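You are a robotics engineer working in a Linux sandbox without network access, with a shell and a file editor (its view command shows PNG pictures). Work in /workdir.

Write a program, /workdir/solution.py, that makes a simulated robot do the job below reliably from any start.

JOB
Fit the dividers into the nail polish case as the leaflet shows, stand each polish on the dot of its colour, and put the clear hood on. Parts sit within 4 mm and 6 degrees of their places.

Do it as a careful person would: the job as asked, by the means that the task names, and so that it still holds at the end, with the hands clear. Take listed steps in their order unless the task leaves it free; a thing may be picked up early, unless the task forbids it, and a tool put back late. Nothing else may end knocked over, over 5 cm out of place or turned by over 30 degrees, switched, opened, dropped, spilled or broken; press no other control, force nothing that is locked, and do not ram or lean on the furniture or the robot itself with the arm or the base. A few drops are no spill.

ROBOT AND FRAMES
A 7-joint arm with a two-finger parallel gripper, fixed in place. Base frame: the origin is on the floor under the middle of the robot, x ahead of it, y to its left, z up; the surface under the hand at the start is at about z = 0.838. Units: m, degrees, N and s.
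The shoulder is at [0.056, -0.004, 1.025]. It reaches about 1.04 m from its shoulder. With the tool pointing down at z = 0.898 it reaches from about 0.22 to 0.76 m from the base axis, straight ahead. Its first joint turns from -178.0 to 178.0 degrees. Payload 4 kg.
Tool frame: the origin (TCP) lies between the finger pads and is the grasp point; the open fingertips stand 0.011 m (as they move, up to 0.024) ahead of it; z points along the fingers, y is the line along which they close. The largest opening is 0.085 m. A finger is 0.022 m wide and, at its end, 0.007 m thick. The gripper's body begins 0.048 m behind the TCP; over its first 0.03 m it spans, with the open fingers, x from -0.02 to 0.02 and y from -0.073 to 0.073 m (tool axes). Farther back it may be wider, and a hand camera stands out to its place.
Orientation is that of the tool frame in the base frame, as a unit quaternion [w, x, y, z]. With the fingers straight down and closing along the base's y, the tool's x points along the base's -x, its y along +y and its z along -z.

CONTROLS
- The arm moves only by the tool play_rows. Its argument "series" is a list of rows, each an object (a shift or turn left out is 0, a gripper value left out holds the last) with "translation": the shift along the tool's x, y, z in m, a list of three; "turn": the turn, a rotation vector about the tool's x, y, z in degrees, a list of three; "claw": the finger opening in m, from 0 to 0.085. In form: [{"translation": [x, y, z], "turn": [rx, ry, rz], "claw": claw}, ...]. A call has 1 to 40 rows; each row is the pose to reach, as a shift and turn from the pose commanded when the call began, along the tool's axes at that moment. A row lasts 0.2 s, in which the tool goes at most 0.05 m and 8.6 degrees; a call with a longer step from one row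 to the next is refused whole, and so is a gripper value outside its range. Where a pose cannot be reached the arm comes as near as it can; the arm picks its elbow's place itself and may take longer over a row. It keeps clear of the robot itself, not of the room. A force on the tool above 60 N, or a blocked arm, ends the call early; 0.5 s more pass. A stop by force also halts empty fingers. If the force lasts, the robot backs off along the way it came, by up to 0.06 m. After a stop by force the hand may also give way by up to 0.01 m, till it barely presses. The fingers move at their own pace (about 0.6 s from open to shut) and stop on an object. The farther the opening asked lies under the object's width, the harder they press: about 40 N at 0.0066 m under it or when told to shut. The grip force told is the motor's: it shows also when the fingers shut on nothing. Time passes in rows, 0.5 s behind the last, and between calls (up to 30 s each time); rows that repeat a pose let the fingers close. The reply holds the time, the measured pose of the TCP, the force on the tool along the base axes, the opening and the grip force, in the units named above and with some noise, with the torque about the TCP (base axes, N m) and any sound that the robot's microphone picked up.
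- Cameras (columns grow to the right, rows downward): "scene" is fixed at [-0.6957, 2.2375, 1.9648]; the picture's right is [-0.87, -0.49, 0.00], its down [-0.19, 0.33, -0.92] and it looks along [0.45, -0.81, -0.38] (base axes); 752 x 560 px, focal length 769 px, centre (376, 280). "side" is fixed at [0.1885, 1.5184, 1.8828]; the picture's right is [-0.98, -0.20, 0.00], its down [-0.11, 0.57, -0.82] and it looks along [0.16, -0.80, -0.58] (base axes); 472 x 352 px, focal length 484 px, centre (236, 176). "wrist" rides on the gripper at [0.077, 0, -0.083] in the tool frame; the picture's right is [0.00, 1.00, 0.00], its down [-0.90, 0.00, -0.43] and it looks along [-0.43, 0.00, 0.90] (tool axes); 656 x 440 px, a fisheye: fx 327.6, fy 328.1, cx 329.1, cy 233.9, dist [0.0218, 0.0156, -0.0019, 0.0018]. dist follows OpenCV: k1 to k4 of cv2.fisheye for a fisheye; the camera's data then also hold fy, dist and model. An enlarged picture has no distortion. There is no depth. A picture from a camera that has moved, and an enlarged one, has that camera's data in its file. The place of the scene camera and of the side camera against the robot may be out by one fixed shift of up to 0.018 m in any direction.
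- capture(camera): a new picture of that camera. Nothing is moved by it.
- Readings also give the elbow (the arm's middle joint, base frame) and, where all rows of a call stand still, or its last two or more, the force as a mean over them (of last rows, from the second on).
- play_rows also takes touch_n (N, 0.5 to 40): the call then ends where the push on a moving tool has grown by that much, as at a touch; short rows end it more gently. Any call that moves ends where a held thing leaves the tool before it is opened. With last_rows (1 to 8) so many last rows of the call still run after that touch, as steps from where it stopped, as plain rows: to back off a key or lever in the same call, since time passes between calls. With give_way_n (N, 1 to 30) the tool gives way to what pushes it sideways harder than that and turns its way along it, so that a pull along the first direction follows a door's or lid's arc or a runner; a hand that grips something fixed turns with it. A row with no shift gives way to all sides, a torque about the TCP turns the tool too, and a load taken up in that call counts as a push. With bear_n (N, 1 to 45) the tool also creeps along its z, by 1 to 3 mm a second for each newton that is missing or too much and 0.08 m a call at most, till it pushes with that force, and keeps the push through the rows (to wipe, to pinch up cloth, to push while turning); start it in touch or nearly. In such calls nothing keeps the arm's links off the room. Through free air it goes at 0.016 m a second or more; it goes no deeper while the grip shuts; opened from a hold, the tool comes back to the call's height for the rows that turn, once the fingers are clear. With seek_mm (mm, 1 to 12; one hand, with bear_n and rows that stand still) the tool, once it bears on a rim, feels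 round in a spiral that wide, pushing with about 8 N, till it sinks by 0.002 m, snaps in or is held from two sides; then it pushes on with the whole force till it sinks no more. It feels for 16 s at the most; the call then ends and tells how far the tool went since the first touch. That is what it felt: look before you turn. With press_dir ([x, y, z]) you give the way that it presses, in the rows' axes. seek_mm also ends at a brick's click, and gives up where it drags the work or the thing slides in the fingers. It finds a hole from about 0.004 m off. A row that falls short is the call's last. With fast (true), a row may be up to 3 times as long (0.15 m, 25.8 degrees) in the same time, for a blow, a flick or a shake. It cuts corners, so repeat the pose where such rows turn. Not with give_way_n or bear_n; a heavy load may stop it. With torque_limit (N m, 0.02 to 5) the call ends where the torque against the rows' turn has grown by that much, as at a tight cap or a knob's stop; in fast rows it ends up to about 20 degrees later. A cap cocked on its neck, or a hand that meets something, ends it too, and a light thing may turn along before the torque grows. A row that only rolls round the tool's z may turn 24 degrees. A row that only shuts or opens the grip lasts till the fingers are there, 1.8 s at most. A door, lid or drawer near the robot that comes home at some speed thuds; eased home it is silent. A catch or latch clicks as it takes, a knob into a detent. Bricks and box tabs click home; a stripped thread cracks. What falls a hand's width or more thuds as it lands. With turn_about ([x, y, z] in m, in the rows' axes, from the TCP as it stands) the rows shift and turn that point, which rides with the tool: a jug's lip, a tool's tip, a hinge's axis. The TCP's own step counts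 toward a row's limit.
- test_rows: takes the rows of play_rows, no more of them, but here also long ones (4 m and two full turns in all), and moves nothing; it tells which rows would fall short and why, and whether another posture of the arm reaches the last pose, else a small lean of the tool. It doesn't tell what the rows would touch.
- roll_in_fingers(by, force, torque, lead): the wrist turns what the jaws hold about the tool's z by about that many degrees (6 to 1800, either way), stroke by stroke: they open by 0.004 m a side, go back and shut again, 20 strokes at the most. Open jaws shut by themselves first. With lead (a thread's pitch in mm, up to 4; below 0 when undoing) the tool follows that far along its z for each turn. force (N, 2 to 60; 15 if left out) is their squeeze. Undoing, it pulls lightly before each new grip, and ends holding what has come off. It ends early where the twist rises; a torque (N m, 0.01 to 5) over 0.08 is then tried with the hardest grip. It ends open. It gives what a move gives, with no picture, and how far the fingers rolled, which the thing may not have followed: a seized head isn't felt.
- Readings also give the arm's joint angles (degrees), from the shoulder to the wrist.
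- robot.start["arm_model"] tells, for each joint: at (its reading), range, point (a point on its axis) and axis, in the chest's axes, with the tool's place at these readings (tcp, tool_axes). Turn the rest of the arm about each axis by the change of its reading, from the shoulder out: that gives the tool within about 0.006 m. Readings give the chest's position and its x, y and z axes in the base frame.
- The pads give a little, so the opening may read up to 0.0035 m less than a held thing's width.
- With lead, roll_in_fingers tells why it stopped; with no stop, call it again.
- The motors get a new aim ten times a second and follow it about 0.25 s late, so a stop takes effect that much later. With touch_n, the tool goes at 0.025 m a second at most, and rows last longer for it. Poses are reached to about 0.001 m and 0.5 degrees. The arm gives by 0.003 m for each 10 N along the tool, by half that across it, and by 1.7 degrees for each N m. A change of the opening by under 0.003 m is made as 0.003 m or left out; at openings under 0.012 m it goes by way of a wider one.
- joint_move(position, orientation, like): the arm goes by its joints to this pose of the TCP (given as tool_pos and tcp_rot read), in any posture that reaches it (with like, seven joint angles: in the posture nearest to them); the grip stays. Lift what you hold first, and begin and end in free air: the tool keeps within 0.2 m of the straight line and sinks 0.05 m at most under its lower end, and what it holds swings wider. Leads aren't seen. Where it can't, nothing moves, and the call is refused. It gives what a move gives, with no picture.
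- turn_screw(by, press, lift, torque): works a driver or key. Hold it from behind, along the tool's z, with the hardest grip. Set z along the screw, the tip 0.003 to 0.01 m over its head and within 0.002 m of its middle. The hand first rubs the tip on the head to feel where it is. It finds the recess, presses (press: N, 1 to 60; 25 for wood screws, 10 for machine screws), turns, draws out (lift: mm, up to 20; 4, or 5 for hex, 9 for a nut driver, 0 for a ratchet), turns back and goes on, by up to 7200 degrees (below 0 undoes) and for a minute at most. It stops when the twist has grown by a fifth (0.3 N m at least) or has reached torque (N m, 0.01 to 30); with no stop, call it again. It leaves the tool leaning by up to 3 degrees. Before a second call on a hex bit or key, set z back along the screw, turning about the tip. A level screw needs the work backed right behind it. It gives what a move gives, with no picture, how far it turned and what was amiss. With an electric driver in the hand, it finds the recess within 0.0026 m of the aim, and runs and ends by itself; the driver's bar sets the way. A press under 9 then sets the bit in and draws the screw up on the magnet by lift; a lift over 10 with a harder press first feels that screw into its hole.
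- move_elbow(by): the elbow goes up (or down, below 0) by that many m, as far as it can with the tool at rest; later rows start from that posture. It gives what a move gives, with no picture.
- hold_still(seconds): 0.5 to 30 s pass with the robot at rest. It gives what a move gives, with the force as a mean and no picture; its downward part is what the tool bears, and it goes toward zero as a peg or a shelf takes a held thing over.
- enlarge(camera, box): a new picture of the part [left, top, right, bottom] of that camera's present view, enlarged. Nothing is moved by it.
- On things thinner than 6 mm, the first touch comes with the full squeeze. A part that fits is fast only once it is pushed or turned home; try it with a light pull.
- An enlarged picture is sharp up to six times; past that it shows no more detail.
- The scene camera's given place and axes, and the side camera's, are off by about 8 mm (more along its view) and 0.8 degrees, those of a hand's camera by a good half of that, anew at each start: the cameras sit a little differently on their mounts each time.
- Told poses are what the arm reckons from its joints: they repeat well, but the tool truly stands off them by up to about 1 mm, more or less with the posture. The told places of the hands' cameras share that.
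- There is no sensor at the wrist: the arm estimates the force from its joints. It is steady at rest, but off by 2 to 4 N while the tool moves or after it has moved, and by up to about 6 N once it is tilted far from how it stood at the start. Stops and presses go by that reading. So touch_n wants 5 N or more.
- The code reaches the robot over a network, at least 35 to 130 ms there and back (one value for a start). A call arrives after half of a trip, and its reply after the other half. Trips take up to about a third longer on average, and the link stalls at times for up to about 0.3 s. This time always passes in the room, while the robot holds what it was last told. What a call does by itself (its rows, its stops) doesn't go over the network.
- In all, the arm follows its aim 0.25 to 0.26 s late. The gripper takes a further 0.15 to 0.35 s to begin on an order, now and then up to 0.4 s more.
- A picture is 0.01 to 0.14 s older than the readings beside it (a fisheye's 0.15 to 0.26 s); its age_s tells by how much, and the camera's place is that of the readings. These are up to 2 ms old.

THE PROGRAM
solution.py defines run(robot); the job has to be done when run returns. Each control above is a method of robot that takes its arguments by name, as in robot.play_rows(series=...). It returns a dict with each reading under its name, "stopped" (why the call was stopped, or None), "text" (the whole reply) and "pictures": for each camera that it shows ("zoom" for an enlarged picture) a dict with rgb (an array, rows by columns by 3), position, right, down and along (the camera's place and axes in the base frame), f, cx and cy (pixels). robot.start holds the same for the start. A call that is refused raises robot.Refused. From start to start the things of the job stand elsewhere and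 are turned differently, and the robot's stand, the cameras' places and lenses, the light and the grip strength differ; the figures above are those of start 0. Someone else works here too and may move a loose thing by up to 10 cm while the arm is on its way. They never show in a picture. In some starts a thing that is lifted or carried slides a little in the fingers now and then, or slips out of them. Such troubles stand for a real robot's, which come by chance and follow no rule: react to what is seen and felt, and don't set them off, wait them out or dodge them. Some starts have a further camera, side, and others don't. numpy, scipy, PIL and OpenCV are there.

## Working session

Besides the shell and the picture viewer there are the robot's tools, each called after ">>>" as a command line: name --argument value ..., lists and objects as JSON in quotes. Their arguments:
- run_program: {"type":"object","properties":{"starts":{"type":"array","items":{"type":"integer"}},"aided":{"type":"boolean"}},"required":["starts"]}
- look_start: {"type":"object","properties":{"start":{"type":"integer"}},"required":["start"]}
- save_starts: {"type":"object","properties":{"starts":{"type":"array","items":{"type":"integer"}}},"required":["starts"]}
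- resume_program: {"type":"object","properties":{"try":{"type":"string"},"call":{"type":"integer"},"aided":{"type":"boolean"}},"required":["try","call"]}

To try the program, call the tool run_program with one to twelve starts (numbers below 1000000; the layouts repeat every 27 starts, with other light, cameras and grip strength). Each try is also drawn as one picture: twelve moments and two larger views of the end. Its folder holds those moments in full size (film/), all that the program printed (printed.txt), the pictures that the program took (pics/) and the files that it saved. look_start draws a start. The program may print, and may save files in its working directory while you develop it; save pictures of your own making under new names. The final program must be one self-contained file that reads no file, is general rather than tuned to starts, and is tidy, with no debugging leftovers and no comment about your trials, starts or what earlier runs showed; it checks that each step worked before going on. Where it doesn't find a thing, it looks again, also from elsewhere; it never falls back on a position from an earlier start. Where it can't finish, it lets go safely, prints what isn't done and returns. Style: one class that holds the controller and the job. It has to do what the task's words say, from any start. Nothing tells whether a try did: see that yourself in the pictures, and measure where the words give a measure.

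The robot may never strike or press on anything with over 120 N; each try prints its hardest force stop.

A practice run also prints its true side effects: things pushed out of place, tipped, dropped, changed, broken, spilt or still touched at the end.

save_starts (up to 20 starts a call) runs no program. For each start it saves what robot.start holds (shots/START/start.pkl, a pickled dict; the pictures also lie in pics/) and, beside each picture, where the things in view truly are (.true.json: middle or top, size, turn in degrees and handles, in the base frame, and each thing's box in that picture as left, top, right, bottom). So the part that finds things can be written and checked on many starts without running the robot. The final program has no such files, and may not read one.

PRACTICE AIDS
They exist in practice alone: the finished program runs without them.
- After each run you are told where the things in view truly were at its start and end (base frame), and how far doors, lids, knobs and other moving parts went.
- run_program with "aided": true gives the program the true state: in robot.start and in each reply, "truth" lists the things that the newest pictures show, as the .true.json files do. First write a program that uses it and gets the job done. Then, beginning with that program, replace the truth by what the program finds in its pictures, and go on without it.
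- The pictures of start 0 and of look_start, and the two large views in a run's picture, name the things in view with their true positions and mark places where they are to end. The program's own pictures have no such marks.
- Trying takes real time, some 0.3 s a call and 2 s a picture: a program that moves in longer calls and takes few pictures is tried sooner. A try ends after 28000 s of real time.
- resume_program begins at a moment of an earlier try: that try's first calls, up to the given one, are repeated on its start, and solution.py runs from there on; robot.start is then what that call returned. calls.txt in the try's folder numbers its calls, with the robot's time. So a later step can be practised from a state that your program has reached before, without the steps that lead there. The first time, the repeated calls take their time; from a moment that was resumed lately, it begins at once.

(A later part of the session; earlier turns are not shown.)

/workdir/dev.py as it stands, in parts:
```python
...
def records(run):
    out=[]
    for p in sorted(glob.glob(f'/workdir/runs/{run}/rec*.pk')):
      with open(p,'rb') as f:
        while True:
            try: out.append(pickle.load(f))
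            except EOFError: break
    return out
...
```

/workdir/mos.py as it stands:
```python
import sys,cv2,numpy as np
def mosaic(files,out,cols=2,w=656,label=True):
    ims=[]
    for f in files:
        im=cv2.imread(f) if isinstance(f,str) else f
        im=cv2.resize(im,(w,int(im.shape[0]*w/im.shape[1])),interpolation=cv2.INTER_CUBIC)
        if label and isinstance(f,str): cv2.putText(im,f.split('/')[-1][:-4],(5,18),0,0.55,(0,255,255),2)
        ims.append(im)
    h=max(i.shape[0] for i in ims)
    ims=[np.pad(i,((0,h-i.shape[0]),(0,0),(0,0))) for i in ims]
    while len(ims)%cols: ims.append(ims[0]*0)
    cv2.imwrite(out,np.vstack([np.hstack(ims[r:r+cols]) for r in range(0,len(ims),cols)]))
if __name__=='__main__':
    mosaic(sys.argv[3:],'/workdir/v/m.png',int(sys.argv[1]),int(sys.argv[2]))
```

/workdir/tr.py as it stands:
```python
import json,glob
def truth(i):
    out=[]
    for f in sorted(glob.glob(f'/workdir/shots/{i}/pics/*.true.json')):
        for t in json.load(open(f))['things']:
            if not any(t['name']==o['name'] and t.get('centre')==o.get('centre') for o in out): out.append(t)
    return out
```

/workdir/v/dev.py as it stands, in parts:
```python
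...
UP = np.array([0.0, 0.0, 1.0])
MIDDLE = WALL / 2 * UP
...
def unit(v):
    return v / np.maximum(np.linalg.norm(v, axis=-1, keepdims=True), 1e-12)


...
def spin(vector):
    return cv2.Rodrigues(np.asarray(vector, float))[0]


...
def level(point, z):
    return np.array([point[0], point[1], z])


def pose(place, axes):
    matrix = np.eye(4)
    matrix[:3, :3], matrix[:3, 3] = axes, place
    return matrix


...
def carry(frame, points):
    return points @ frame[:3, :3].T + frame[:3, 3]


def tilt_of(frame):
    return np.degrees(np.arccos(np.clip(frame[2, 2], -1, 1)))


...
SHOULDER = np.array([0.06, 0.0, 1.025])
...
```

View /workdir/v/m.png

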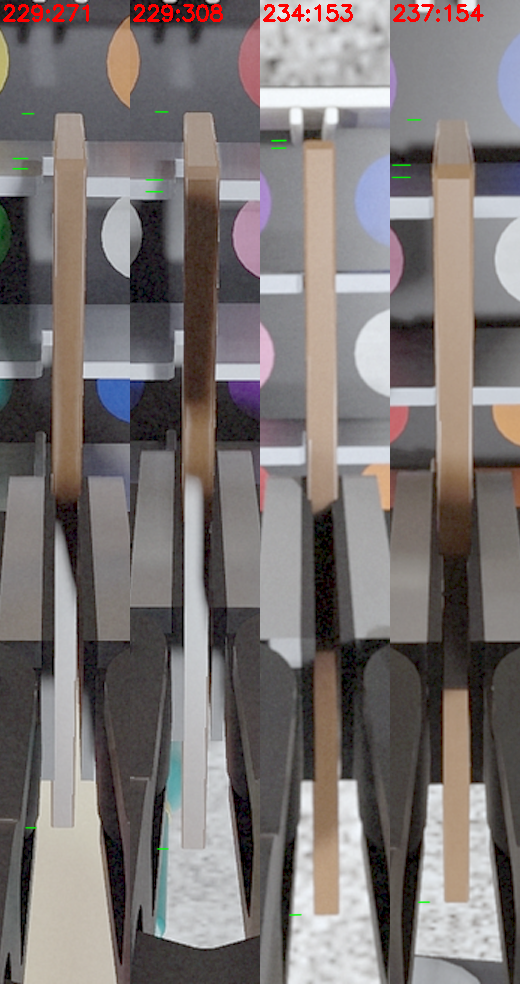

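>>> run_program --starts '[240,241,242,243,244,245,246,247]' --aided true

```text
start 240: the program ran to its end; ended at 694 s after 366 calls; force stops 0; side effects: none; picture: runs/041_start240/film.png
truly, at the start (base frame, m): nail polish case middle [0.406, 0.406, 0.861], turned -43.0 degrees; long grey divider middle [0.513, 0.307, 0.863], turned 42.0 degrees; short brown divider middle [0.563, 0.25, 0.863], turned 42.0 degrees; long grey divider middle [0.538, 0.278, 0.863], turned 42.0 degrees; short brown divider middle [0.588, 0.221, 0.863], turned 42.0 degrees; blue nail polish middle [0.174, 0.811, 0.853], turned 44.0 degrees; yellow nail polish middle [0.129, 0.527, 0.852], turned 134.0 degrees; pink nail polish middle [0.225, 0.583, 0.882], turned 56.0 degrees; teal nail polish middle [0.372, 0.562, 0.882], turned -34.0 degrees; red nail polish middle [0.269, 0.475, 0.882], turned -174.0 degrees; white nail polish middle [0.247, 0.535, 0.882], turned 167.0 degrees; purple nail polish middle [0.107, 0.66, 0.882], turned -140.0 degrees; orange nail polish middle [0.341, 0.633, 0.882], turned 48.0 degrees; green nail polish middle [0.169, 0.687, 0.882], turned 134.0 degrees; clear hood middle [0.655, 0.147, 0.898], turned -48.0 degrees; polish board middle [0.247, 0.608, 0.842], turned -45.0 degrees
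truly, at the end (base frame, m): nail polish case middle [0.406, 0.406, 0.861], turned -43.0 degrees; long grey divider middle [0.42, 0.42, 0.867], turned 137.0 degrees; short brown divider middle [0.423, 0.39, 0.867], turned 47.0 degrees; long grey divider middle [0.393, 0.391, 0.867], turned 137.0 degrees; short brown divider middle [0.389, 0.422, 0.867], turned 47.0 degrees; blue nail polish middle [0.432, 0.435, 0.886], turned -98.0 degrees; yellow nail polish middle [0.412, 0.346, 0.886], turned -25.0 degrees; pink nail polish middle [0.373, 0.437, 0.886], turned 29.0 degrees; teal nail polish middle [0.466, 0.404, 0.886], turned -122.0 degrees; red nail polish middle [0.345, 0.408, 0.886], turned 173.0 degrees; white nail polish middle [0.406, 0.405, 0.886], turned 139.0 degrees; purple nail polish middle [0.399, 0.466, 0.886], turned -138.0 degrees; orange nail polish middle [0.379, 0.377, 0.886], turned -85.0 degrees; green nail polish middle [0.439, 0.374, 0.886], turned -104.0 degrees; clear hood middle [0.406, 0.407, 0.902], turned -43.0 degrees; straightener jaw middle [0.616, 0.516, 0.886], turned to 8.0 degrees (shut 0.0, open 8.0)
truly, parts that move: wax warmer dial turns from 0 (shut) to 180 (open) degrees: -0 at the start, -0 to -0 on the way, 0 at the end; straightener jaw turns from 0 (shut) to 8 (open) degrees: 8 at the start, 8 to 8 on the way, 8 at the end; steamer nozzle turns from 0 (shut) to 30 (open) degrees: -0 at the start, -0 to -0 on the way, -0 at the end; make-up mirror head turns from 0 (shut) to 25 (open) degrees: 0 at the start, 0 to 0 on the way, 0 at the end; nail drawer slides from 0 (shut) to 360 (open) mm: 0 at the start, 0 to 0 on the way, 0 at the end
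The case is assembled.

start 241: the program ran to its end; ended at 662 s after 345 calls; force stops 0; side effects: none; picture: runs/041_start241/film.png
truly, at the start (base frame, m): nail polish case middle [0.539, -0.045, 0.861], turned -95.0 degrees; long grey divider middle [0.484, -0.19, 0.863], turned 5.0 degrees; short brown divider middle [0.491, -0.266, 0.863], turned 5.0 degrees; long grey divider middle [0.487, -0.228, 0.863], turned 5.0 degrees; short brown divider middle [0.494, -0.303, 0.863], turned 5.0 degrees; blue nail polish middle [0.469, 0.155, 0.882], turned 29.0 degrees; yellow nail polish middle [0.616, 0.198, 0.882], turned -49.0 degrees; pink nail polish middle [0.402, 0.266, 0.852], turned -96.0 degrees; teal nail polish middle [0.573, 0.35, 0.882], turned 18.0 degrees; red nail polish middle [0.485, 0.101, 0.882], turned -93.0 degrees; white nail polish middle [0.544, 0.187, 0.882], turned -96.0 degrees; purple nail polish middle [0.596, 0.268, 0.882], turned -162.0 degrees; orange nail polish middle [0.548, 0.098, 0.882], turned -93.0 degrees; green nail polish middle [0.62, 0.125, 0.882], turned 23.0 degrees; clear hood middle [0.503, -0.403, 0.898], turned -85.0 degrees; wax warmer dial middle [0.665, 0.16, 0.878], turned to 0.0 degrees (shut 0.0, open 180.0)
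truly, at the end (base frame, m): nail polish case middle [0.539, -0.045, 0.861], turned -95.0 degrees; long grey divider middle [0.559, -0.047, 0.867], turned -95.0 degrees; short brown divider middle [0.538, -0.069, 0.867], turned -5.0 degrees; long grey divider middle [0.519, -0.044, 0.867], turned -95.0 degrees; short brown divider middle [0.542, -0.022, 0.867], turned -5.0 degrees; blue nail polish middle [0.579, -0.048, 0.886], turned 9.0 degrees; yellow nail polish middle [0.496, -0.087, 0.886], turned -159.0 degrees; pink nail polish middle [0.543, 0.002, 0.886], turned 50.0 degrees; teal nail polish middle [0.575, -0.095, 0.886], turned 12.0 degrees; red nail polish middle [0.503, 0.004, 0.886], turned -113.0 degrees; white nail polish middle [0.54, -0.044, 0.886], turned -117.0 degrees; purple nail polish middle [0.584, -0.002, 0.886], turned 148.0 degrees; orange nail polish middle [0.5, -0.041, 0.886], turned -114.0 degrees; green nail polish middle [0.537, -0.091, 0.886], turned -57.0 degrees; clear hood middle [0.539, -0.045, 0.902], turned -95.0 degrees; straightener jaw middle [0.75, -0.121, 0.886], turned to 8.0 degrees (shut 0.0, open 8.0)
truly, parts that move: wax warmer dial turns from 0 (shut) to 180 (open) degrees: 0 at the start, 0 to 0 on the way, 0 at the end; straightener jaw turns from 0 (shut) to 8 (open) degrees: 8 at the start, 8 to 8 on the way, 8 at the end; steamer nozzle turns from 0 (shut) to 30 (open) degrees: -0 at the start, -0 to -0 on the way, -0 at the end; make-up mirror head turns from 0 (shut) to 25 (open) degrees: 0 at the start, 0 to 0 on the way, 0 at the end; nail drawer slides from 0 (shut) to 360 (open) mm: 0 at the start, 0 to 0 on the way, 0 at the end
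The case is assembled.

start 242: the program ran to its end; ended at 660 s after 362 calls; force stops 0; side effects: none; picture: runs/041_start242/film.png
truly, at the start (base frame, m): nail polish case middle [0.6, -0.15, 0.861], turned -90.0 degrees; long grey divider middle [0.589, -0.286, 0.863], turned -5.0 degrees; short brown divider middle [0.583, -0.361, 0.863], turned -5.0 degrees; long grey divider middle [0.586, -0.323, 0.863], turned -5.0 degrees; short brown divider middle [0.58, -0.399, 0.863], turned -5.0 degrees; blue nail polish middle [0.683, 0.188, 0.882], turned 150.0 degrees; yellow nail polish middle [0.663, 0.238, 0.882], turned 97.0 degrees; pink nail polish middle [0.532, 0.1, 0.882], turned -56.0 degrees; teal nail polish middle [0.662, 0.037, 0.882], turned 160.0 degrees; red nail polish middle [0.522, 0.038, 0.882], turned -152.0 degrees; white nail polish middle [0.615, 0.098, 0.882], turned 47.0 degrees; purple nail polish middle [0.683, 0.091, 0.882], turned 39.0 degrees; orange nail polish middle [0.586, 0.166, 0.882], turned 30.0 degrees; green nail polish middle [0.686, -0.026, 0.882], turned 87.0 degrees; clear hood middle [0.572, -0.499, 0.898], turned -95.0 degrees; divider board middle [0.578, -0.421, 0.848], turned -95.0 degrees
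truly, at the end (base frame, m): nail polish case middle [0.6, -0.15, 0.861], turned -90.0 degrees; long grey divider middle [0.62, -0.151, 0.867], turned -90.0 degrees; short brown divider middle [0.6, -0.173, 0.867], turned 0.0 degrees; long grey divider middle [0.58, -0.151, 0.867], turned -90.0 degrees; short brown divider middle [0.601, -0.127, 0.867], turned 0.0 degrees; blue nail polish middle [0.64, -0.151, 0.886], turned -166.0 degrees; yellow nail polish middle [0.559, -0.196, 0.886], turned -143.0 degrees; pink nail polish middle [0.6, -0.105, 0.886], turned -70.0 degrees; teal nail polish middle [0.641, -0.195, 0.886], turned -171.0 degrees; red nail polish middle [0.559, -0.104, 0.886], turned -168.0 degrees; white nail polish middle [0.601, -0.151, 0.886], turned 2.0 degrees; purple nail polish middle [0.639, -0.106, 0.886], turned -171.0 degrees; orange nail polish middle [0.56, -0.151, 0.886], turned -15.0 degrees; green nail polish middle [0.6, -0.196, 0.886], turned -168.0 degrees; clear hood middle [0.601, -0.151, 0.902], turned -90.0 degrees; straightener jaw middle [0.8, -0.221, 0.886], turned to 8.0 degrees (shut 0.0, open 8.0)
truly, parts that move: steamer nozzle turns from 0 (shut) to 30 (open) degrees: -0 at the start, -0 to -0 on the way, -0 at the end; wax warmer dial turns from 0 (shut) to 180 (open) degrees: 0 at the start, 0 to 0 on the way, 0 at the end; straightener jaw turns from 0 (shut) to 8 (open) degrees: 8 at the start, 8 to 8 on the way, 8 at the end; make-up mirror head turns from 0 (shut) to 25 (open) degrees: 0 at the start, 0 to 0 on the way, 0 at the end
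The case is assembled.

start 243: the program ran to its end; ended at 666 s after 360 calls; force stops 0; side effects: none; picture: runs/041_start243/film.png
truly, at the start (base frame, m): nail polish case middle [0.583, -0.1, 0.861], turned -91.0 degrees; long grey divider middle [0.551, -0.233, 0.863], turned -6.0 degrees; short brown divider middle [0.543, -0.309, 0.863], turned -6.0 degrees; long grey divider middle [0.547, -0.271, 0.863], turned -6.0 degrees; short brown divider middle [0.539, -0.346, 0.863], turned -6.0 degrees; blue nail polish middle [0.448, 0.278, 0.852], turned 87.0 degrees; yellow nail polish middle [0.456, 0.219, 0.852], turned 90.0 degrees; pink nail polish middle [0.595, 0.189, 0.882], turned 45.0 degrees; teal nail polish middle [0.531, 0.098, 0.882], turned -63.0 degrees; red nail polish middle [0.45, 0.158, 0.852], turned -86.0 degrees; white nail polish middle [0.674, 0.156, 0.882], turned 102.0 degrees; purple nail polish middle [0.681, 0.077, 0.882], turned 11.0 degrees; orange nail polish middle [0.595, 0.056, 0.882], turned 26.0 degrees; green nail polish middle [0.598, 0.134, 0.882], turned 121.0 degrees; clear hood middle [0.528, -0.446, 0.898], turned -96.0 degrees; divider board middle [0.537, -0.368, 0.848], turned -96.0 degrees
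truly, at the end (base frame, m): nail polish case middle [0.583, -0.1, 0.861], turned -91.0 degrees; long grey divider middle [0.603, -0.101, 0.867], turned -91.0 degrees; short brown divider middle [0.583, -0.123, 0.867], turned -1.0 degrees; long grey divider middle [0.563, -0.1, 0.867], turned -91.0 degrees; short brown divider middle [0.584, -0.077, 0.867], turned -2.0 degrees; blue nail polish middle [0.623, -0.101, 0.886], turned 159.0 degrees; yellow nail polish middle [0.542, -0.146, 0.886], turned -112.0 degrees; pink nail polish middle [0.585, -0.054, 0.886], turned 29.0 degrees; teal nail polish middle [0.623, -0.146, 0.886], turned -96.0 degrees; red nail polish middle [0.542, -0.053, 0.886], turned -62.0 degrees; white nail polish middle [0.584, -0.1, 0.886], turned -20.0 degrees; purple nail polish middle [0.625, -0.055, 0.886], turned -65.0 degrees; orange nail polish middle [0.543, -0.099, 0.886], turned 9.0 degrees; green nail polish middle [0.582, -0.147, 0.886], turned 90.0 degrees; clear hood middle [0.584, -0.101, 0.902], turned -91.0 degrees; straightener jaw middle [0.8, -0.171, 0.886], turned to 8.0 degrees (shut 0.0, open 8.0)
truly, parts that move: wax warmer dial turns from 0 (shut) to 180 (open) degrees: 0 at the start, 0 to 0 on the way, 0 at the end; straightener jaw turns from 0 (shut) to 8 (open) degrees: 8 at the start, 8 to 8 on the way, 8 at the end; steamer nozzle turns from 0 (shut) to 30 (open) degrees: -0 at the start, -0 to -0 on the way, -0 at the end; make-up mirror head turns from 0 (shut) to 25 (open) degrees: 0 at the start, 0 to 0 on the way, 0 at the end; nail drawer slides from 0 (shut) to 360 (open) mm: 0 at the start, 0 to 0 on the way, 0 at the end
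The case is assembled.

start 244: the program ran to its end; ended at 681 s after 357 calls; force stops 0; side effects: none; picture: runs/041_start244/film.png
truly, at the start (base frame, m): nail polish case middle [0.402, 0.385, 0.861], turned -36.0 degrees; long grey divider middle [0.518, 0.3, 0.863], turned 45.0 degrees; short brown divider middle [0.571, 0.246, 0.863], turned 45.0 degrees; long grey divider middle [0.545, 0.273, 0.863], turned 45.0 degrees; short brown divider middle [0.598, 0.219, 0.863], turned 45.0 degrees; blue nail polish middle [0.237, 0.625, 0.882], turned -142.0 degrees; yellow nail polish middle [0.191, 0.457, 0.852], turned 133.0 degrees; pink nail polish middle [0.155, 0.486, 0.852], turned 134.0 degrees; teal nail polish middle [0.389, 0.557, 0.882], turned -97.0 degrees; red nail polish middle [0.291, 0.45, 0.882], turned -134.0 degrees; white nail polish middle [0.166, 0.697, 0.882], turned -45.0 degrees; purple nail polish middle [0.305, 0.617, 0.882], turned -120.0 degrees; orange nail polish middle [0.26, 0.574, 0.882], turned 138.0 degrees; green nail polish middle [0.251, 0.686, 0.882], turned 67.0 degrees; clear hood middle [0.669, 0.148, 0.898], turned -45.0 degrees; polish board middle [0.247, 0.608, 0.842], turned -45.0 degrees
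truly, at the end (base frame, m): nail polish case middle [0.402, 0.385, 0.861], turned -36.0 degrees; long grey divider middle [0.414, 0.401, 0.867], turned -36.0 degrees; short brown divider middle [0.421, 0.372, 0.867], turned 54.0 degrees; long grey divider middle [0.391, 0.368, 0.867], turned -36.0 degrees; short brown divider middle [0.383, 0.398, 0.867], turned 54.0 degrees; blue nail polish middle [0.425, 0.418, 0.886], turned -165.0 degrees; yellow nail polish middle [0.417, 0.325, 0.886], turned 86.0 degrees; pink nail polish middle [0.365, 0.412, 0.886], turned -76.0 degrees; teal nail polish middle [0.463, 0.391, 0.886], turned 151.0 degrees; red nail polish middle [0.341, 0.381, 0.886], turned -140.0 degrees; white nail polish middle [0.401, 0.384, 0.886], turned 83.0 degrees; purple nail polish middle [0.389, 0.445, 0.886], turned -171.0 degrees; orange nail polish middle [0.379, 0.353, 0.886], turned 117.0 degrees; green nail polish middle [0.439, 0.358, 0.886], turned 30.0 degrees; clear hood middle [0.403, 0.386, 0.902], turned -36.0 degrees; straightener jaw middle [0.616, 0.516, 0.886], turned to 8.0 degrees (shut 0.0, open 8.0)
truly, parts that move: wax warmer dial turns from 0 (shut) to 180 (open) degrees: 0 at the start, 0 to 0 on the way, 0 at the end; straightener jaw turns from 0 (shut) to 8 (open) degrees: 8 at the start, 8 to 8 on the way, 8 at the end; steamer nozzle turns from 0 (shut) to 30 (open) degrees: -0 at the start, -0 to -0 on the way, -0 at the end; make-up mirror head turns from 0 (shut) to 25 (open) degrees: 0 at the start, 0 to 0 on the way, 0 at the end; nail drawer slides from 0 (shut) to 360 (open) mm: 0 at the start, 0 to 0 on the way, 0 at the end
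The case is assembled.

start 245: the program ran to its end; ended at 659 s after 348 calls; force stops 0; side effects: none; picture: runs/041_start245/film.png
truly, at the start (base frame, m): nail polish case middle [0.477, 0.418, 0.861], turned -45.0 degrees; long grey divider middle [0.594, 0.332, 0.863], turned 40.0 degrees; short brown divider middle [0.643, 0.274, 0.863], turned 40.0 degrees; long grey divider middle [0.618, 0.303, 0.863], turned 40.0 degrees; short brown divider middle [0.668, 0.245, 0.863], turned 40.0 degrees; blue nail polish middle [0.193, 0.669, 0.882], turned -81.0 degrees; yellow nail polish middle [0.256, 0.64, 0.882], turned 117.0 degrees; pink nail polish middle [0.355, 0.687, 0.882], turned -10.0 degrees; teal nail polish middle [0.429, 0.576, 0.882], turned -133.0 degrees; red nail polish middle [0.362, 0.482, 0.882], turned -45.0 degrees; white nail polish middle [0.288, 0.546, 0.882], turned 95.0 degrees; purple nail polish middle [0.387, 0.622, 0.882], turned 116.0 degrees; orange nail polish middle [0.377, 0.555, 0.882], turned -32.0 degrees; green nail polish middle [0.236, 0.728, 0.882], turned 61.0 degrees; clear hood middle [0.732, 0.169, 0.898], turned -50.0 degrees
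truly, at the end (base frame, m): nail polish case middle [0.477, 0.418, 0.861], turned -45.0 degrees; long grey divider middle [0.491, 0.432, 0.867], turned -45.0 degrees; short brown divider middle [0.494, 0.402, 0.867], turned 45.0 degrees; long grey divider middle [0.464, 0.404, 0.867], turned -45.0 degrees; short brown divider middle [0.461, 0.435, 0.867], turned 45.0 degrees; blue nail polish middle [0.506, 0.446, 0.886], turned -81.0 degrees; yellow nail polish middle [0.482, 0.358, 0.886], turned 87.0 degrees; pink nail polish middle [0.446, 0.451, 0.886], turned -25.0 degrees; teal nail polish middle [0.538, 0.414, 0.886], turned -119.0 degrees; red nail polish middle [0.417, 0.423, 0.886], turned -61.0 degrees; white nail polish middle [0.477, 0.419, 0.886], turned 80.0 degrees; purple nail polish middle [0.473, 0.479, 0.886], turned 70.0 degrees; orange nail polish middle [0.449, 0.391, 0.886], turned -48.0 degrees; green nail polish middle [0.51, 0.385, 0.886], turned 16.0 degrees; clear hood middle [0.478, 0.418, 0.902], turned -44.0 degrees; straightener jaw middle [0.687, 0.516, 0.886], turned to 8.0 degrees (shut 0.0, open 8.0)
truly, parts that move: wax warmer dial turns from 0 (shut) to 180 (open) degrees: 0 at the start, 0 to 0 on the way, 0 at the end; straightener jaw turns from 0 (shut) to 8 (open) degrees: 8 at the start, 8 to 8 on the way, 8 at the end; steamer nozzle turns from 0 (shut) to 30 (open) degrees: -0 at the start, -0 to -0 on the way, -0 at the end; make-up mirror head turns from 0 (shut) to 25 (open) degrees: 0 at the start, 0 to 0 on the way, 0 at the end
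The case is assembled.

start 246: the program ran to its end; ended at 692 s after 372 calls; force stops 0; side effects: none; picture: runs/041_start246/film.png
truly, at the start (base frame, m): nail polish case middle [0.367, 0.434, 0.861], turned -43.0 degrees; long grey divider middle [0.437, 0.309, 0.863], turned 50.0 degrees; short brown divider middle [0.496, 0.261, 0.863], turned 50.0 degrees; long grey divider middle [0.466, 0.285, 0.863], turned 50.0 degrees; short brown divider middle [0.525, 0.237, 0.863], turned 50.0 degrees; blue nail polish middle [0.068, 0.683, 0.882], turned 59.0 degrees; yellow nail polish middle [0.153, 0.494, 0.852], turned 137.0 degrees; pink nail polish middle [0.129, 0.76, 0.882], turned 47.0 degrees; teal nail polish middle [0.355, 0.598, 0.882], turned 67.0 degrees; red nail polish middle [0.26, 0.496, 0.882], turned 137.0 degrees; white nail polish middle [0.202, 0.641, 0.882], turned 35.0 degrees; purple nail polish middle [0.151, 0.703, 0.882], turned 165.0 degrees; orange nail polish middle [0.235, 0.688, 0.882], turned 56.0 degrees; green nail polish middle [0.312, 0.637, 0.882], turned 6.0 degrees; clear hood middle [0.602, 0.173, 0.898], turned -40.0 degrees; divider board middle [0.542, 0.223, 0.848], turned -40.0 degrees
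truly, at the end (base frame, m): nail polish case middle [0.367, 0.434, 0.861], turned -43.0 degrees; long grey divider middle [0.38, 0.45, 0.867], turned 137.0 degrees; short brown divider middle [0.384, 0.419, 0.867], turned 47.0 degrees; long grey divider middle [0.353, 0.42, 0.867], turned 137.0 degrees; short brown divider middle [0.35, 0.451, 0.867], turned 47.0 degrees; blue nail polish middle [0.394, 0.463, 0.886], turned 76.0 degrees; yellow nail polish middle [0.373, 0.374, 0.886], turned -169.0 degrees; pink nail polish middle [0.332, 0.466, 0.886], turned -56.0 degrees; teal nail polish middle [0.427, 0.433, 0.886], turned -6.0 degrees; red nail polish middle [0.306, 0.437, 0.886], turned 109.0 degrees; white nail polish middle [0.366, 0.435, 0.886], turned 7.0 degrees; purple nail polish middle [0.361, 0.496, 0.886], turned 151.0 degrees; orange nail polish middle [0.339, 0.406, 0.886], turned 72.0 degrees; green nail polish middle [0.4, 0.404, 0.886], turned -142.0 degrees; clear hood middle [0.368, 0.435, 0.902], turned -43.0 degrees; straightener jaw middle [0.58, 0.551, 0.886], turned to 8.0 degrees (shut 0.0, open 8.0)
truly, parts that move: wax warmer dial turns from 0 (shut) to 180 (open) degrees: 0 at the start, 0 to 0 on the way, 0 at the end; straightener jaw turns from 0 (shut) to 8 (open) degrees: 8 at the start, 8 to 8 on the way, 8 at the end; steamer nozzle turns from 0 (shut) to 30 (open) degrees: -0 at the start, -0 to -0 on the way, -0 at the end; make-up mirror head turns from 0 (shut) to 25 (open) degrees: 0 at the start, 0 to 0 on the way, 0 at the end; nail drawer slides from 0 (shut) to 360 (open) mm: 0 at the start, 0 to 0 on the way, 0 at the end
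The case is assembled.

start 247: the program ran to its end; ended at 767 s after 391 calls; force stops 0; side effects: none; picture: runs/041_start247/film.png
truly, at the start (base frame, m): nail polish case middle [0.453, 0.339, 0.861], turned -51.0 degrees; long grey divider middle [0.607, 0.292, 0.863], turned 46.0 degrees; short brown divider middle [0.662, 0.239, 0.863], turned 46.0 degrees; long grey divider middle [0.634, 0.265, 0.863], turned 46.0 degrees; short brown divider middle [0.689, 0.212, 0.863], turned 46.0 degrees; blue nail polish middle [0.215, 0.564, 0.882], turned -151.0 degrees; yellow nail polish middle [0.313, 0.602, 0.882], turned 39.0 degrees; pink nail polish middle [0.429, 0.543, 0.882], turned -154.0 degrees; teal nail polish middle [0.37, 0.58, 0.882], turned 106.0 degrees; red nail polish middle [0.303, 0.527, 0.882], turned 120.0 degrees; white nail polish middle [0.21, 0.7, 0.882], turned 66.0 degrees; purple nail polish middle [0.274, 0.48, 0.882], turned -94.0 degrees; orange nail polish middle [0.401, 0.491, 0.882], turned -11.0 degrees; green nail polish middle [0.323, 0.75, 0.852], turned 139.0 degrees; clear hood middle [0.761, 0.143, 0.898], turned -44.0 degrees
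truly, at the end (base frame, m): nail polish case middle [0.453, 0.339, 0.861], turned -51.0 degrees; long grey divider middle [0.468, 0.352, 0.867], turned 128.0 degrees; short brown divider middle [0.467, 0.321, 0.867], turned 39.0 degrees; long grey divider middle [0.437, 0.326, 0.867], turned 128.0 degrees; short brown divider middle [0.439, 0.357, 0.867], turned 39.0 degrees; blue nail polish middle [0.484, 0.364, 0.886], turned 173.0 degrees; yellow nail polish middle [0.45, 0.279, 0.886], turned -13.0 degrees; pink nail polish middle [0.424, 0.376, 0.886], turned -56.0 degrees; teal nail polish middle [0.513, 0.329, 0.886], turned -36.0 degrees; red nail polish middle [0.393, 0.349, 0.886], turned 114.0 degrees; white nail polish middle [0.451, 0.337, 0.886], turned -60.0 degrees; purple nail polish middle [0.456, 0.4, 0.886], turned -115.0 degrees; orange nail polish middle [0.422, 0.314, 0.886], turned -32.0 degrees; green nail polish middle [0.482, 0.303, 0.886], turned 97.0 degrees; clear hood middle [0.453, 0.339, 0.902], turned -51.0 degrees; straightener jaw middle [0.651, 0.48, 0.886], turned to 8.0 degrees (shut 0.0, open 8.0)
truly, parts that move: wax warmer dial turns from 0 (shut) to 180 (open) degrees: 0 at the start, 0 to 0 on the way, 0 at the end; straightener jaw turns from 0 (shut) to 8 (open) degrees: 8 at the start, 8 to 8 on the way, 8 at the end; steamer nozzle turns from 0 (shut) to 30 (open) degrees: -0 at the start, -0 to -0 on the way, -0 at the end; make-up mirror head turns from 0 (shut) to 25 (open) degrees: 0 at the start, 0 to 0 on the way, 0 at the end; hair straightener switch slides from 0 (shut) to 10 (open) mm: 0 at the start, 0 to 0 on the way, 0 at the end; facial steamer power button slides from 0 (shut) to 2 (open) mm: -0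 at the start, -0 to -0 on the way, -0 at the end
The case is assembled.
```

```bash
cd /workdir && export OMP_NUM_THREADS=1; python3 fin.py $(ls runs | grep ^041_); cat > ev.sh <<'E'
for r in runs/$1_start*; do echo == $r; grep -E "lowered|TROUBLE|BUMP|LOST|SEAT" $r/log.txt | awk '/lowered/{ if ($3>0.004||$3<-0.004) print; next} /SEAT/{ if ($NF>2.5) print; next} {print}' | cut -c1-120; done
E
sh ev.sh 041
```

```text
041_start240 worst 1.3 calls 367 t 694 []
041_start241 worst 2.0 calls 346 t 662 []
041_start242 worst 2.2 calls 363 t 660 ['purple [ 2. -1.  0.] a0']
041_start243 worst 1.8 calls 361 t 666 []
041_start244 worst 1.4 calls 358 t 680 []
041_start245 worst 1.6 calls 349 t 658 []
041_start246 worst 1.5 calls 373 t 692 []
041_start247 worst 2.8 calls 392 t 767 ['white [ 0.3 -2.8  0. ] a0']
== runs/041_start240
== runs/041_start241
== runs/041_start242
== runs/041_start243
[114] lowered 0.0302
[158] lowered 0.0308
[337] SEAT red 2.9935
== runs/041_start244
[155] lowered 0.0304
== runs/041_start245
== runs/041_start246
[295] SEAT yellow 3.6281
== runs/041_start247
[116] lowered 0.0297
[258] SEAT green 3.4639
```

```bash
cd /workdir && grep -E "white" runs/041_start247/log.txt | cut -c1-160 | tail -8; grep -E "yellow" runs/041_start246/log.txt | cut -c1-160 | tail -12;  grep -E "green" runs/041_start247/log.txt | cut -c1-160 | tail -16; grep -E "^\[(28[6-9]|29[0-5])\]" runs/041_start246/log.txt | cut -c1-170
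```

```text
[55] candidate white 0.33 [209.9 700.7 846. ] yaw -0.0 tilt [0. 0.]
[276] PLAN white seat m20.9 e1.21 w16 lean 30>30 q7 -99>99 [0.   0.   0.09]
[278] again white 0.6833 0.4422 d[-0.6  0.8  0. ] r[-0.  0. -0.] [209.6 701.2 846. ] yaw -0.0 tilt [-0.  0.]
[286] in hand white 0.6578 d[0.2 0.1 0.3] r[ 0. -0. -0.] [452.5 338.3 939.2] yaw -171.4 tilt [ 0.1 -0.3]
[295] again white 0.6747 0.8999 d[ 0.4 -1.9  0. ] r[-0.  0. -0.] [451.3 337.5 849.9] yaw -51.4 tilt [0. 0.]
[295] SEAT white 1.9411
[373] again white 0.6796 0.32 d[-0.4 -2.2  0. ] r[-0. -0.  0.] [450.7 337.4 849.9] yaw -51.4 tilt [0. 0.]
[373] SEAT white 2.2823
[275] PLAN yellow seat m20.7 e1.90 w16 lean 20>70 q7 -72>13 [0.   0.   0.09]
[278] again yellow 0.6802 0.6892 d[-0.6  0.   0.1] r[-0.  -0.3 -0. ] [178.8 518.9 852.7] yaw 133.3 tilt [ 39.3 -41.7]
[286] in hand yellow 0.8373 d[-0.1 -0.1  0.1] r[ 0.  -0.2 -0. ] [373.3 374.7 940. ] yaw -178.1 tilt [-0.2 -0. ]
[295] again yellow 0.7793 0.5961 d[-1.5 -0.5  0. ] r[-0. -0.  0.] [371.3 374.7 850.1] yaw -43.1 tilt [0. 0.]
[295] SEAT yellow 3.6281
[295] PLAN yellow seat m24.6 e2.38 w16 lean 0>0 q7 -3>-3 [0.   0.   0.09]
[297] again yellow 0.6514 0.5237 d[-0.8  0.4 -0. ] r[-0. -0.  0.] [371.  375.5 850.1] yaw -43.1 tilt [0. 0.]
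[304] in hand yellow 0.7857 d[ 0.  -0.2  0.2] r[-0.  -0.1  0. ] [372.6 374.2 939.9] yaw 46.5 tilt [-0.3  0.1]
[313] again yellow 0.6593 0.5178 d[-0.  -0.5 -0. ] r[-0.  0. -0.] [372.8 373.5 850.1] yaw -43.1 tilt [0. 0.]
[313] SEAT yellow 0.4633
[354] again yellow 0.6274 0.5951 d[-0.1  0.3  0. ] r[-0. -0. -0.] [373.  374.3 850.1] yaw -43.2 tilt [0. 0.]
[354] SEAT yellow 0.3547
[222] PLAN green [ 60.7 506.5 852.7] yaw -108.2 tilt [17.9 54.4] m11.8 e1.04 w29 lean 40>40 q7 106>42 [0.   0.   0.09]
[225] again green 0.6832 0.7368 d[ 1.   0.  -0.6] r[-0.  -0.1  0. ] [298.  724.1 852.7] yaw -44.7 tilt [-40.7  40.3]
[232] in hand green 0.7743 d[-0.3  0.   0.3] r[-0.   0.8 -0. ] [ 60.8 505.9 942.8] yaw -96.2 tilt [17.7 54.5]
[239] again green 0.5676 0.7435 d[-0.1  0.1 -1.1] r[-0.1 -0.2  0. ] [ 59.6 506.9 852.6] yaw -108.0 tilt [17.7 54.5]
[239] PLAN green seat m20.3 e2.14 w16 lean 30>60 q7 115>-28 [0.   0.   0.09]
[241] again green 0.6387 0.6705 d[ 0.9 -0.   0.6] r[ 0.  -0.5 -0. ] [ 59.9 505.9 852.6] yaw -107.4 tilt [17.1 54.7]
[249] in hand green 0.8087 d[-1.6 -0.  -0.8] r[-0.   0.1  0. ] [481.8 302.9 941.6] yaw -96.4 tilt [-0.2 -0.2]
[258] again green 0.6165 0.5679 d[-0.8 -0.4  0. ] r[-0.  0.  0.] [480.8 303.3 849.9] yaw -51.6 tilt [0. 0.]
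[258] SEAT green 3.4639
[258] PLAN green seat m24.6 e2.38 w16 lean 0>0 q7 2>2 [0.   0.   0.09]
[260] again green 0.6908 0.602 d[ 0.9 -0.9  0. ] r[-0.  0. -0.] [480.7 302.1 849.9] yaw -51.6 tilt [0. 0.]
[267] in hand green 0.8143 d[ 0.2 -0.1  0.3] r[-0.   0.3  0. ] [481.5 303.3 939.9] yaw 38.6 tilt [ 0.1 -0.3]
[276] again green 0.703 0.5931 d[-0.2 -0.5  0. ] r[-0.  0. -0.] [481.3 302.5 849.9] yaw -51.3 tilt [0. 0.]
[276] SEAT green 0.5774
[373] again green 0.5942 0.5848 d[-0.3  0.2  0. ] r[0. 0. 0.] [481.4 302.9 849.9] yaw -51.4 tilt [0. 0.]
[373] SEAT green 0.3631
[286] in hand yellow 0.8373 d[-0.1 -0.1  0.1] r[ 0.  -0.2 -0. ] [373.3 374.7 940. ] yaw -178.1 tilt [-0.2 -0. ]
[287] case again 0.5481 d[ 1.7 -0.9 -0. ] r[ 0.   0.  -0.1] [367.1 433.  850.1] yaw -43.2 tilt [0. 0.]
[288]    play 2 [357.1 373.7 997.8] err [ 0.6  0.9 -0.7] 0.3 F [-0.2, 0.5, 0.6] w 0.0165 20.0 q [ 79  33 -13 121  85  78  29]  
[289]    play 9 [357.1 373.7 954.1] err [-0.6  0.1 -0.4] 0.3 F [0.3, 1.4, 0.5] w 0.0165 20.5 q [ 80  39 -13 122  88  78  21]  
[290]    play 24 [357.1 373.7 907.1] err [0.  0.3 8. ] 0.1 F [-0.2, -0.5, 3.0] w 0.0165 20.5 q [ 80  45 -12 122  90  78  14] stopped in row 23: the force on the tool chan
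[290] lowered 0.001
[291]    play 3 [357.1 374.  915.1] err [0.  0.  0.1] 0.0 F [-0.6, -0.4, 2.5] w 0.0305 0.1 q [ 80  45 -12 122  90  78  14]  
[292]    play 5 [357.1 374.  945.1] err [-0.6 -0.1 -0.6] 0.0 F [-0.7, 0.6, -1.3] w 0.0305 0.1 q [ 80  40 -13 122  88  78  19]  
[293]    play 4 [ 357.  374. 1005.] err [-0.2 -0.4  0. ] 0.0 F [-0.8, 1.2, 1.1] w 0.0305 0.0 q [ 78  31 -14 120  85  78  30]  
[294] case again 0.6922 d[ 2.   0.4 -0. ] r[ 0. -0.  0.] [368.3 433.7 850.1] yaw -43.1 tilt [0. 0.]
[295] again yellow 0.7793 0.5961 d[-1.5 -0.5  0. ] r[-0. -0.  0.] [371.3 374.7 850.1] yaw -43.1 tilt [0. 0.]
[295] SEAT yellow 3.6281
[295] PLAN yellow seat m24.6 e2.38 w16 lean 0>0 q7 -3>-3 [0.   0.   0.09]
[295]   route 1.0 26
```

```bash
cd /workdir && export OMP_NUM_THREADS=1 && cat > t137.py <<'E'
from dev import *
import re
E={'grey':[],'brown':[]}
for run in sorted(os.path.basename(p) for pat in sys.argv[1:] for p in glob.glob(f'runs/{pat}_*')):
    R=records(run); held=None; first=False
    for l in open(f'runs/{run}/log.txt'):
        m=re.match(r'\[(\d+)\] PLAN (\w+)',l)
        if m: held=m.group(2); first=True
        m=re.match(r'\[(\d+)\] lowered (\S+)',l)
        if m and held in E and first:
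            first=False; k=int(m.group(1)); rep=R[k-1][2]; T=rep.get('truth') or []
            p=np.array(rep['tool_pos']); w,x,y,z=rep['tcp_rot']; A=Rotation.from_quat([x,y,z,w]).as_matrix()
            D=[t for t in T if held in t['name']]; C=[t for t in T if 'case' in t['name']]
            if not D or not C: continue
            t=min(D,key=lambda t:np.linalg.norm(p-t['centre'])); d=(np.array(t['centre'])-C[0]['centre'])*1e3
            a=unit(level(A[:,0],0)); b=np.cross(UP,a); y=d@b
            E[held].append((d@a,y-np.sign(y)*(20 if held=='grey' else 23),d[2],float(m.group(2))>.02,180-tilt_of(pose(p,A))))
for k,v in E.items():
    v=np.array(v); print(k,len(v))
    if len(v): print(v.mean(0).round(2),v.std(0).round(2)); print(' blocked',v[v[:,3]>0][:,[0,1,4]].round(1).tolist()); print(np.sort(v[:,0]).round(1))
E
python3 t137.py 038 040 041
```

```text
grey 48
[ 0.07  0.03 46.15  0.    1.08] [0.55 0.59 0.82 0.   2.23]
 blocked []
[-1.5 -1.1 -0.8 -0.8 -0.7 -0.7 -0.5 -0.5 -0.5 -0.4 -0.2 -0.2 -0.2 -0.1 -0.1 -0.1 -0.  -0.   0.   0.   0.   0.   0.   0.1  0.1  0.1  0.1  0.1  0.1  0.2  0.3  0.3  0.3  0.4  0.4  0.5  0.5  0.6  0.6
  0.6  0.6  0.6  0.7  0.7  0.8  0.9  0.9  1.1]
brown 50
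[ 0.57 -0.02 47.9   0.16  1.18] [66.98  3.66  6.69  0.37  2.56]
 blocked [[0.7, 0.3, 0.3], [0.6, 0.3, 0.3], [0.3, -1.0, 0.1], [1.6, 0.4, 0.2], [0.5, 0.0, 0.1], [1.5, 0.0, 0.2], [0.7, -0.2, 0.2], [0.4, -0.4, 0.2]]
[-333.9   -0.8   -0.8   -0.5   -0.4   -0.3   -0.2   -0.1    0.     0.     0.1    0.1    0.1    0.1    0.3    0.3    0.3    0.3    0.4    0.4    0.5    0.5    0.5    0.5    0.6    0.6    0.6    0.6
    0.7    0.7    0.7    0.8    0.8    0.9    0.9    0.9    1.     1.     1.     1.     1.1    1.1    1.2    1.2    1.2    1.5    1.5    1.6    2.   335.9]
```

```bash
cd /workdir && export OMP_NUM_THREADS=1 && cat > t138.py <<'E'
from dev import *
import re
def parse(l):
    m=re.search(r'\[\s*([-\d.]+)\s+([-\d.]+)\s+([-\d.]+)\s*\] yaw (\S+) tilt \[\s*([-\d.]+)\s+([-\d.]+)\s*\]\s*$',l); v=list(map(float,m.groups()))
    return pose(np.array(v[:3])/1e3,spin(np.radians([v[4],v[5],0]))@spin(np.radians(v[3])*UP))
E={'grey':[],'brown':[]}
for run in sorted(os.path.basename(p) for pat in sys.argv[1:] for p in glob.glob(f'runs/{pat}_*')):
    R=records(run); held=None; first=False
    for l in open(f'runs/{run}/log.txt'):
        m=re.match(r'\[(\d+)\] PLAN (\w+)',l)
        if m: held=m.group(2); first='seat' in l
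        m=re.match(r'\[(\d+)\] in hand',l)
        if m: f=parse(l); kf=int(m.group(1))
        if 'case again' in l: c=parse(l)
        m=re.match(r'\[(\d+)\] lowered (\S+)',l)
        if m and held in E and first:
            first=False; k=int(m.group(1)); rep=R[k-1][2]; T=rep.get('truth') or []
            p=np.array(rep['tool_pos']); w,x,y,z=rep['tcp_rot']; A=Rotation.from_quat([x,y,z,w]).as_matrix()
            D=[t for t in T if held in t['name']]; C=[t for t in T if 'case' in t['name']]
            if not D or not C: continue
            t=min(D,key=lambda t:np.linalg.norm(p-t['centre'])); d=(np.array(t['centre'])-C[0]['centre'])*1e3
            t0=min([t for t in R[kf][2]['truth'] if held in t['name']],key=lambda t:np.linalg.norm(p-t['centre']))
            a=unit(level(A[:,0],0)); rad=unit(level(p-SHOULDER,0))
            E[held].append((d@a,(carry(f,MIDDLE)-t0['centre'])@a*1e3,(c[:3,3]-C[0]['centre'])@a*1e3,a@rad,np.cross(rad,a)[2],float(m.group(2))>.02))
for k,v in E.items():
    v=np.array(v); print(k,len(v),'final, inhand, case, radial, tang, blocked')
    for nm,sel in (('out',v[:,3]>.7),('in',v[:,3]<-.7),('left',v[:,4]>.7),('right',v[:,4]<-.7)):
        if sel.any(): print(' ',nm,sel.sum(),v[sel].mean(0).round(2),v[sel].std(0).round(2))
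E
python3 t138.py 038 040 041
```

```text
grey 48 final, inhand, case, radial, tang, blocked
  out 2 [ 0.52 -0.79 -0.18  0.99  0.14  0.  ] [0.19 0.14 0.14 0.01 0.04 0.  ]
  left 18 [0.11 0.38 0.36 0.08 1.   0.  ] [0.52 0.9  0.5  0.04 0.   0.  ]
  right 28 [ 0.01  0.17  0.21  0.1  -0.99  0.  ] [0.56 0.75 0.77 0.09 0.01 0.  ]
brown 48 final, inhand, case, radial, tang, blocked
  out 46 [ 0.56 -0.08  0.44  0.99  0.03  0.17] [0.61 0.68 0.52 0.01 0.13 0.38]
  right 2 [ 0.4  -0.11  0.43  0.14 -0.99  0.  ] [0.08 0.25 0.06 0.01 0.   0.  ]
```

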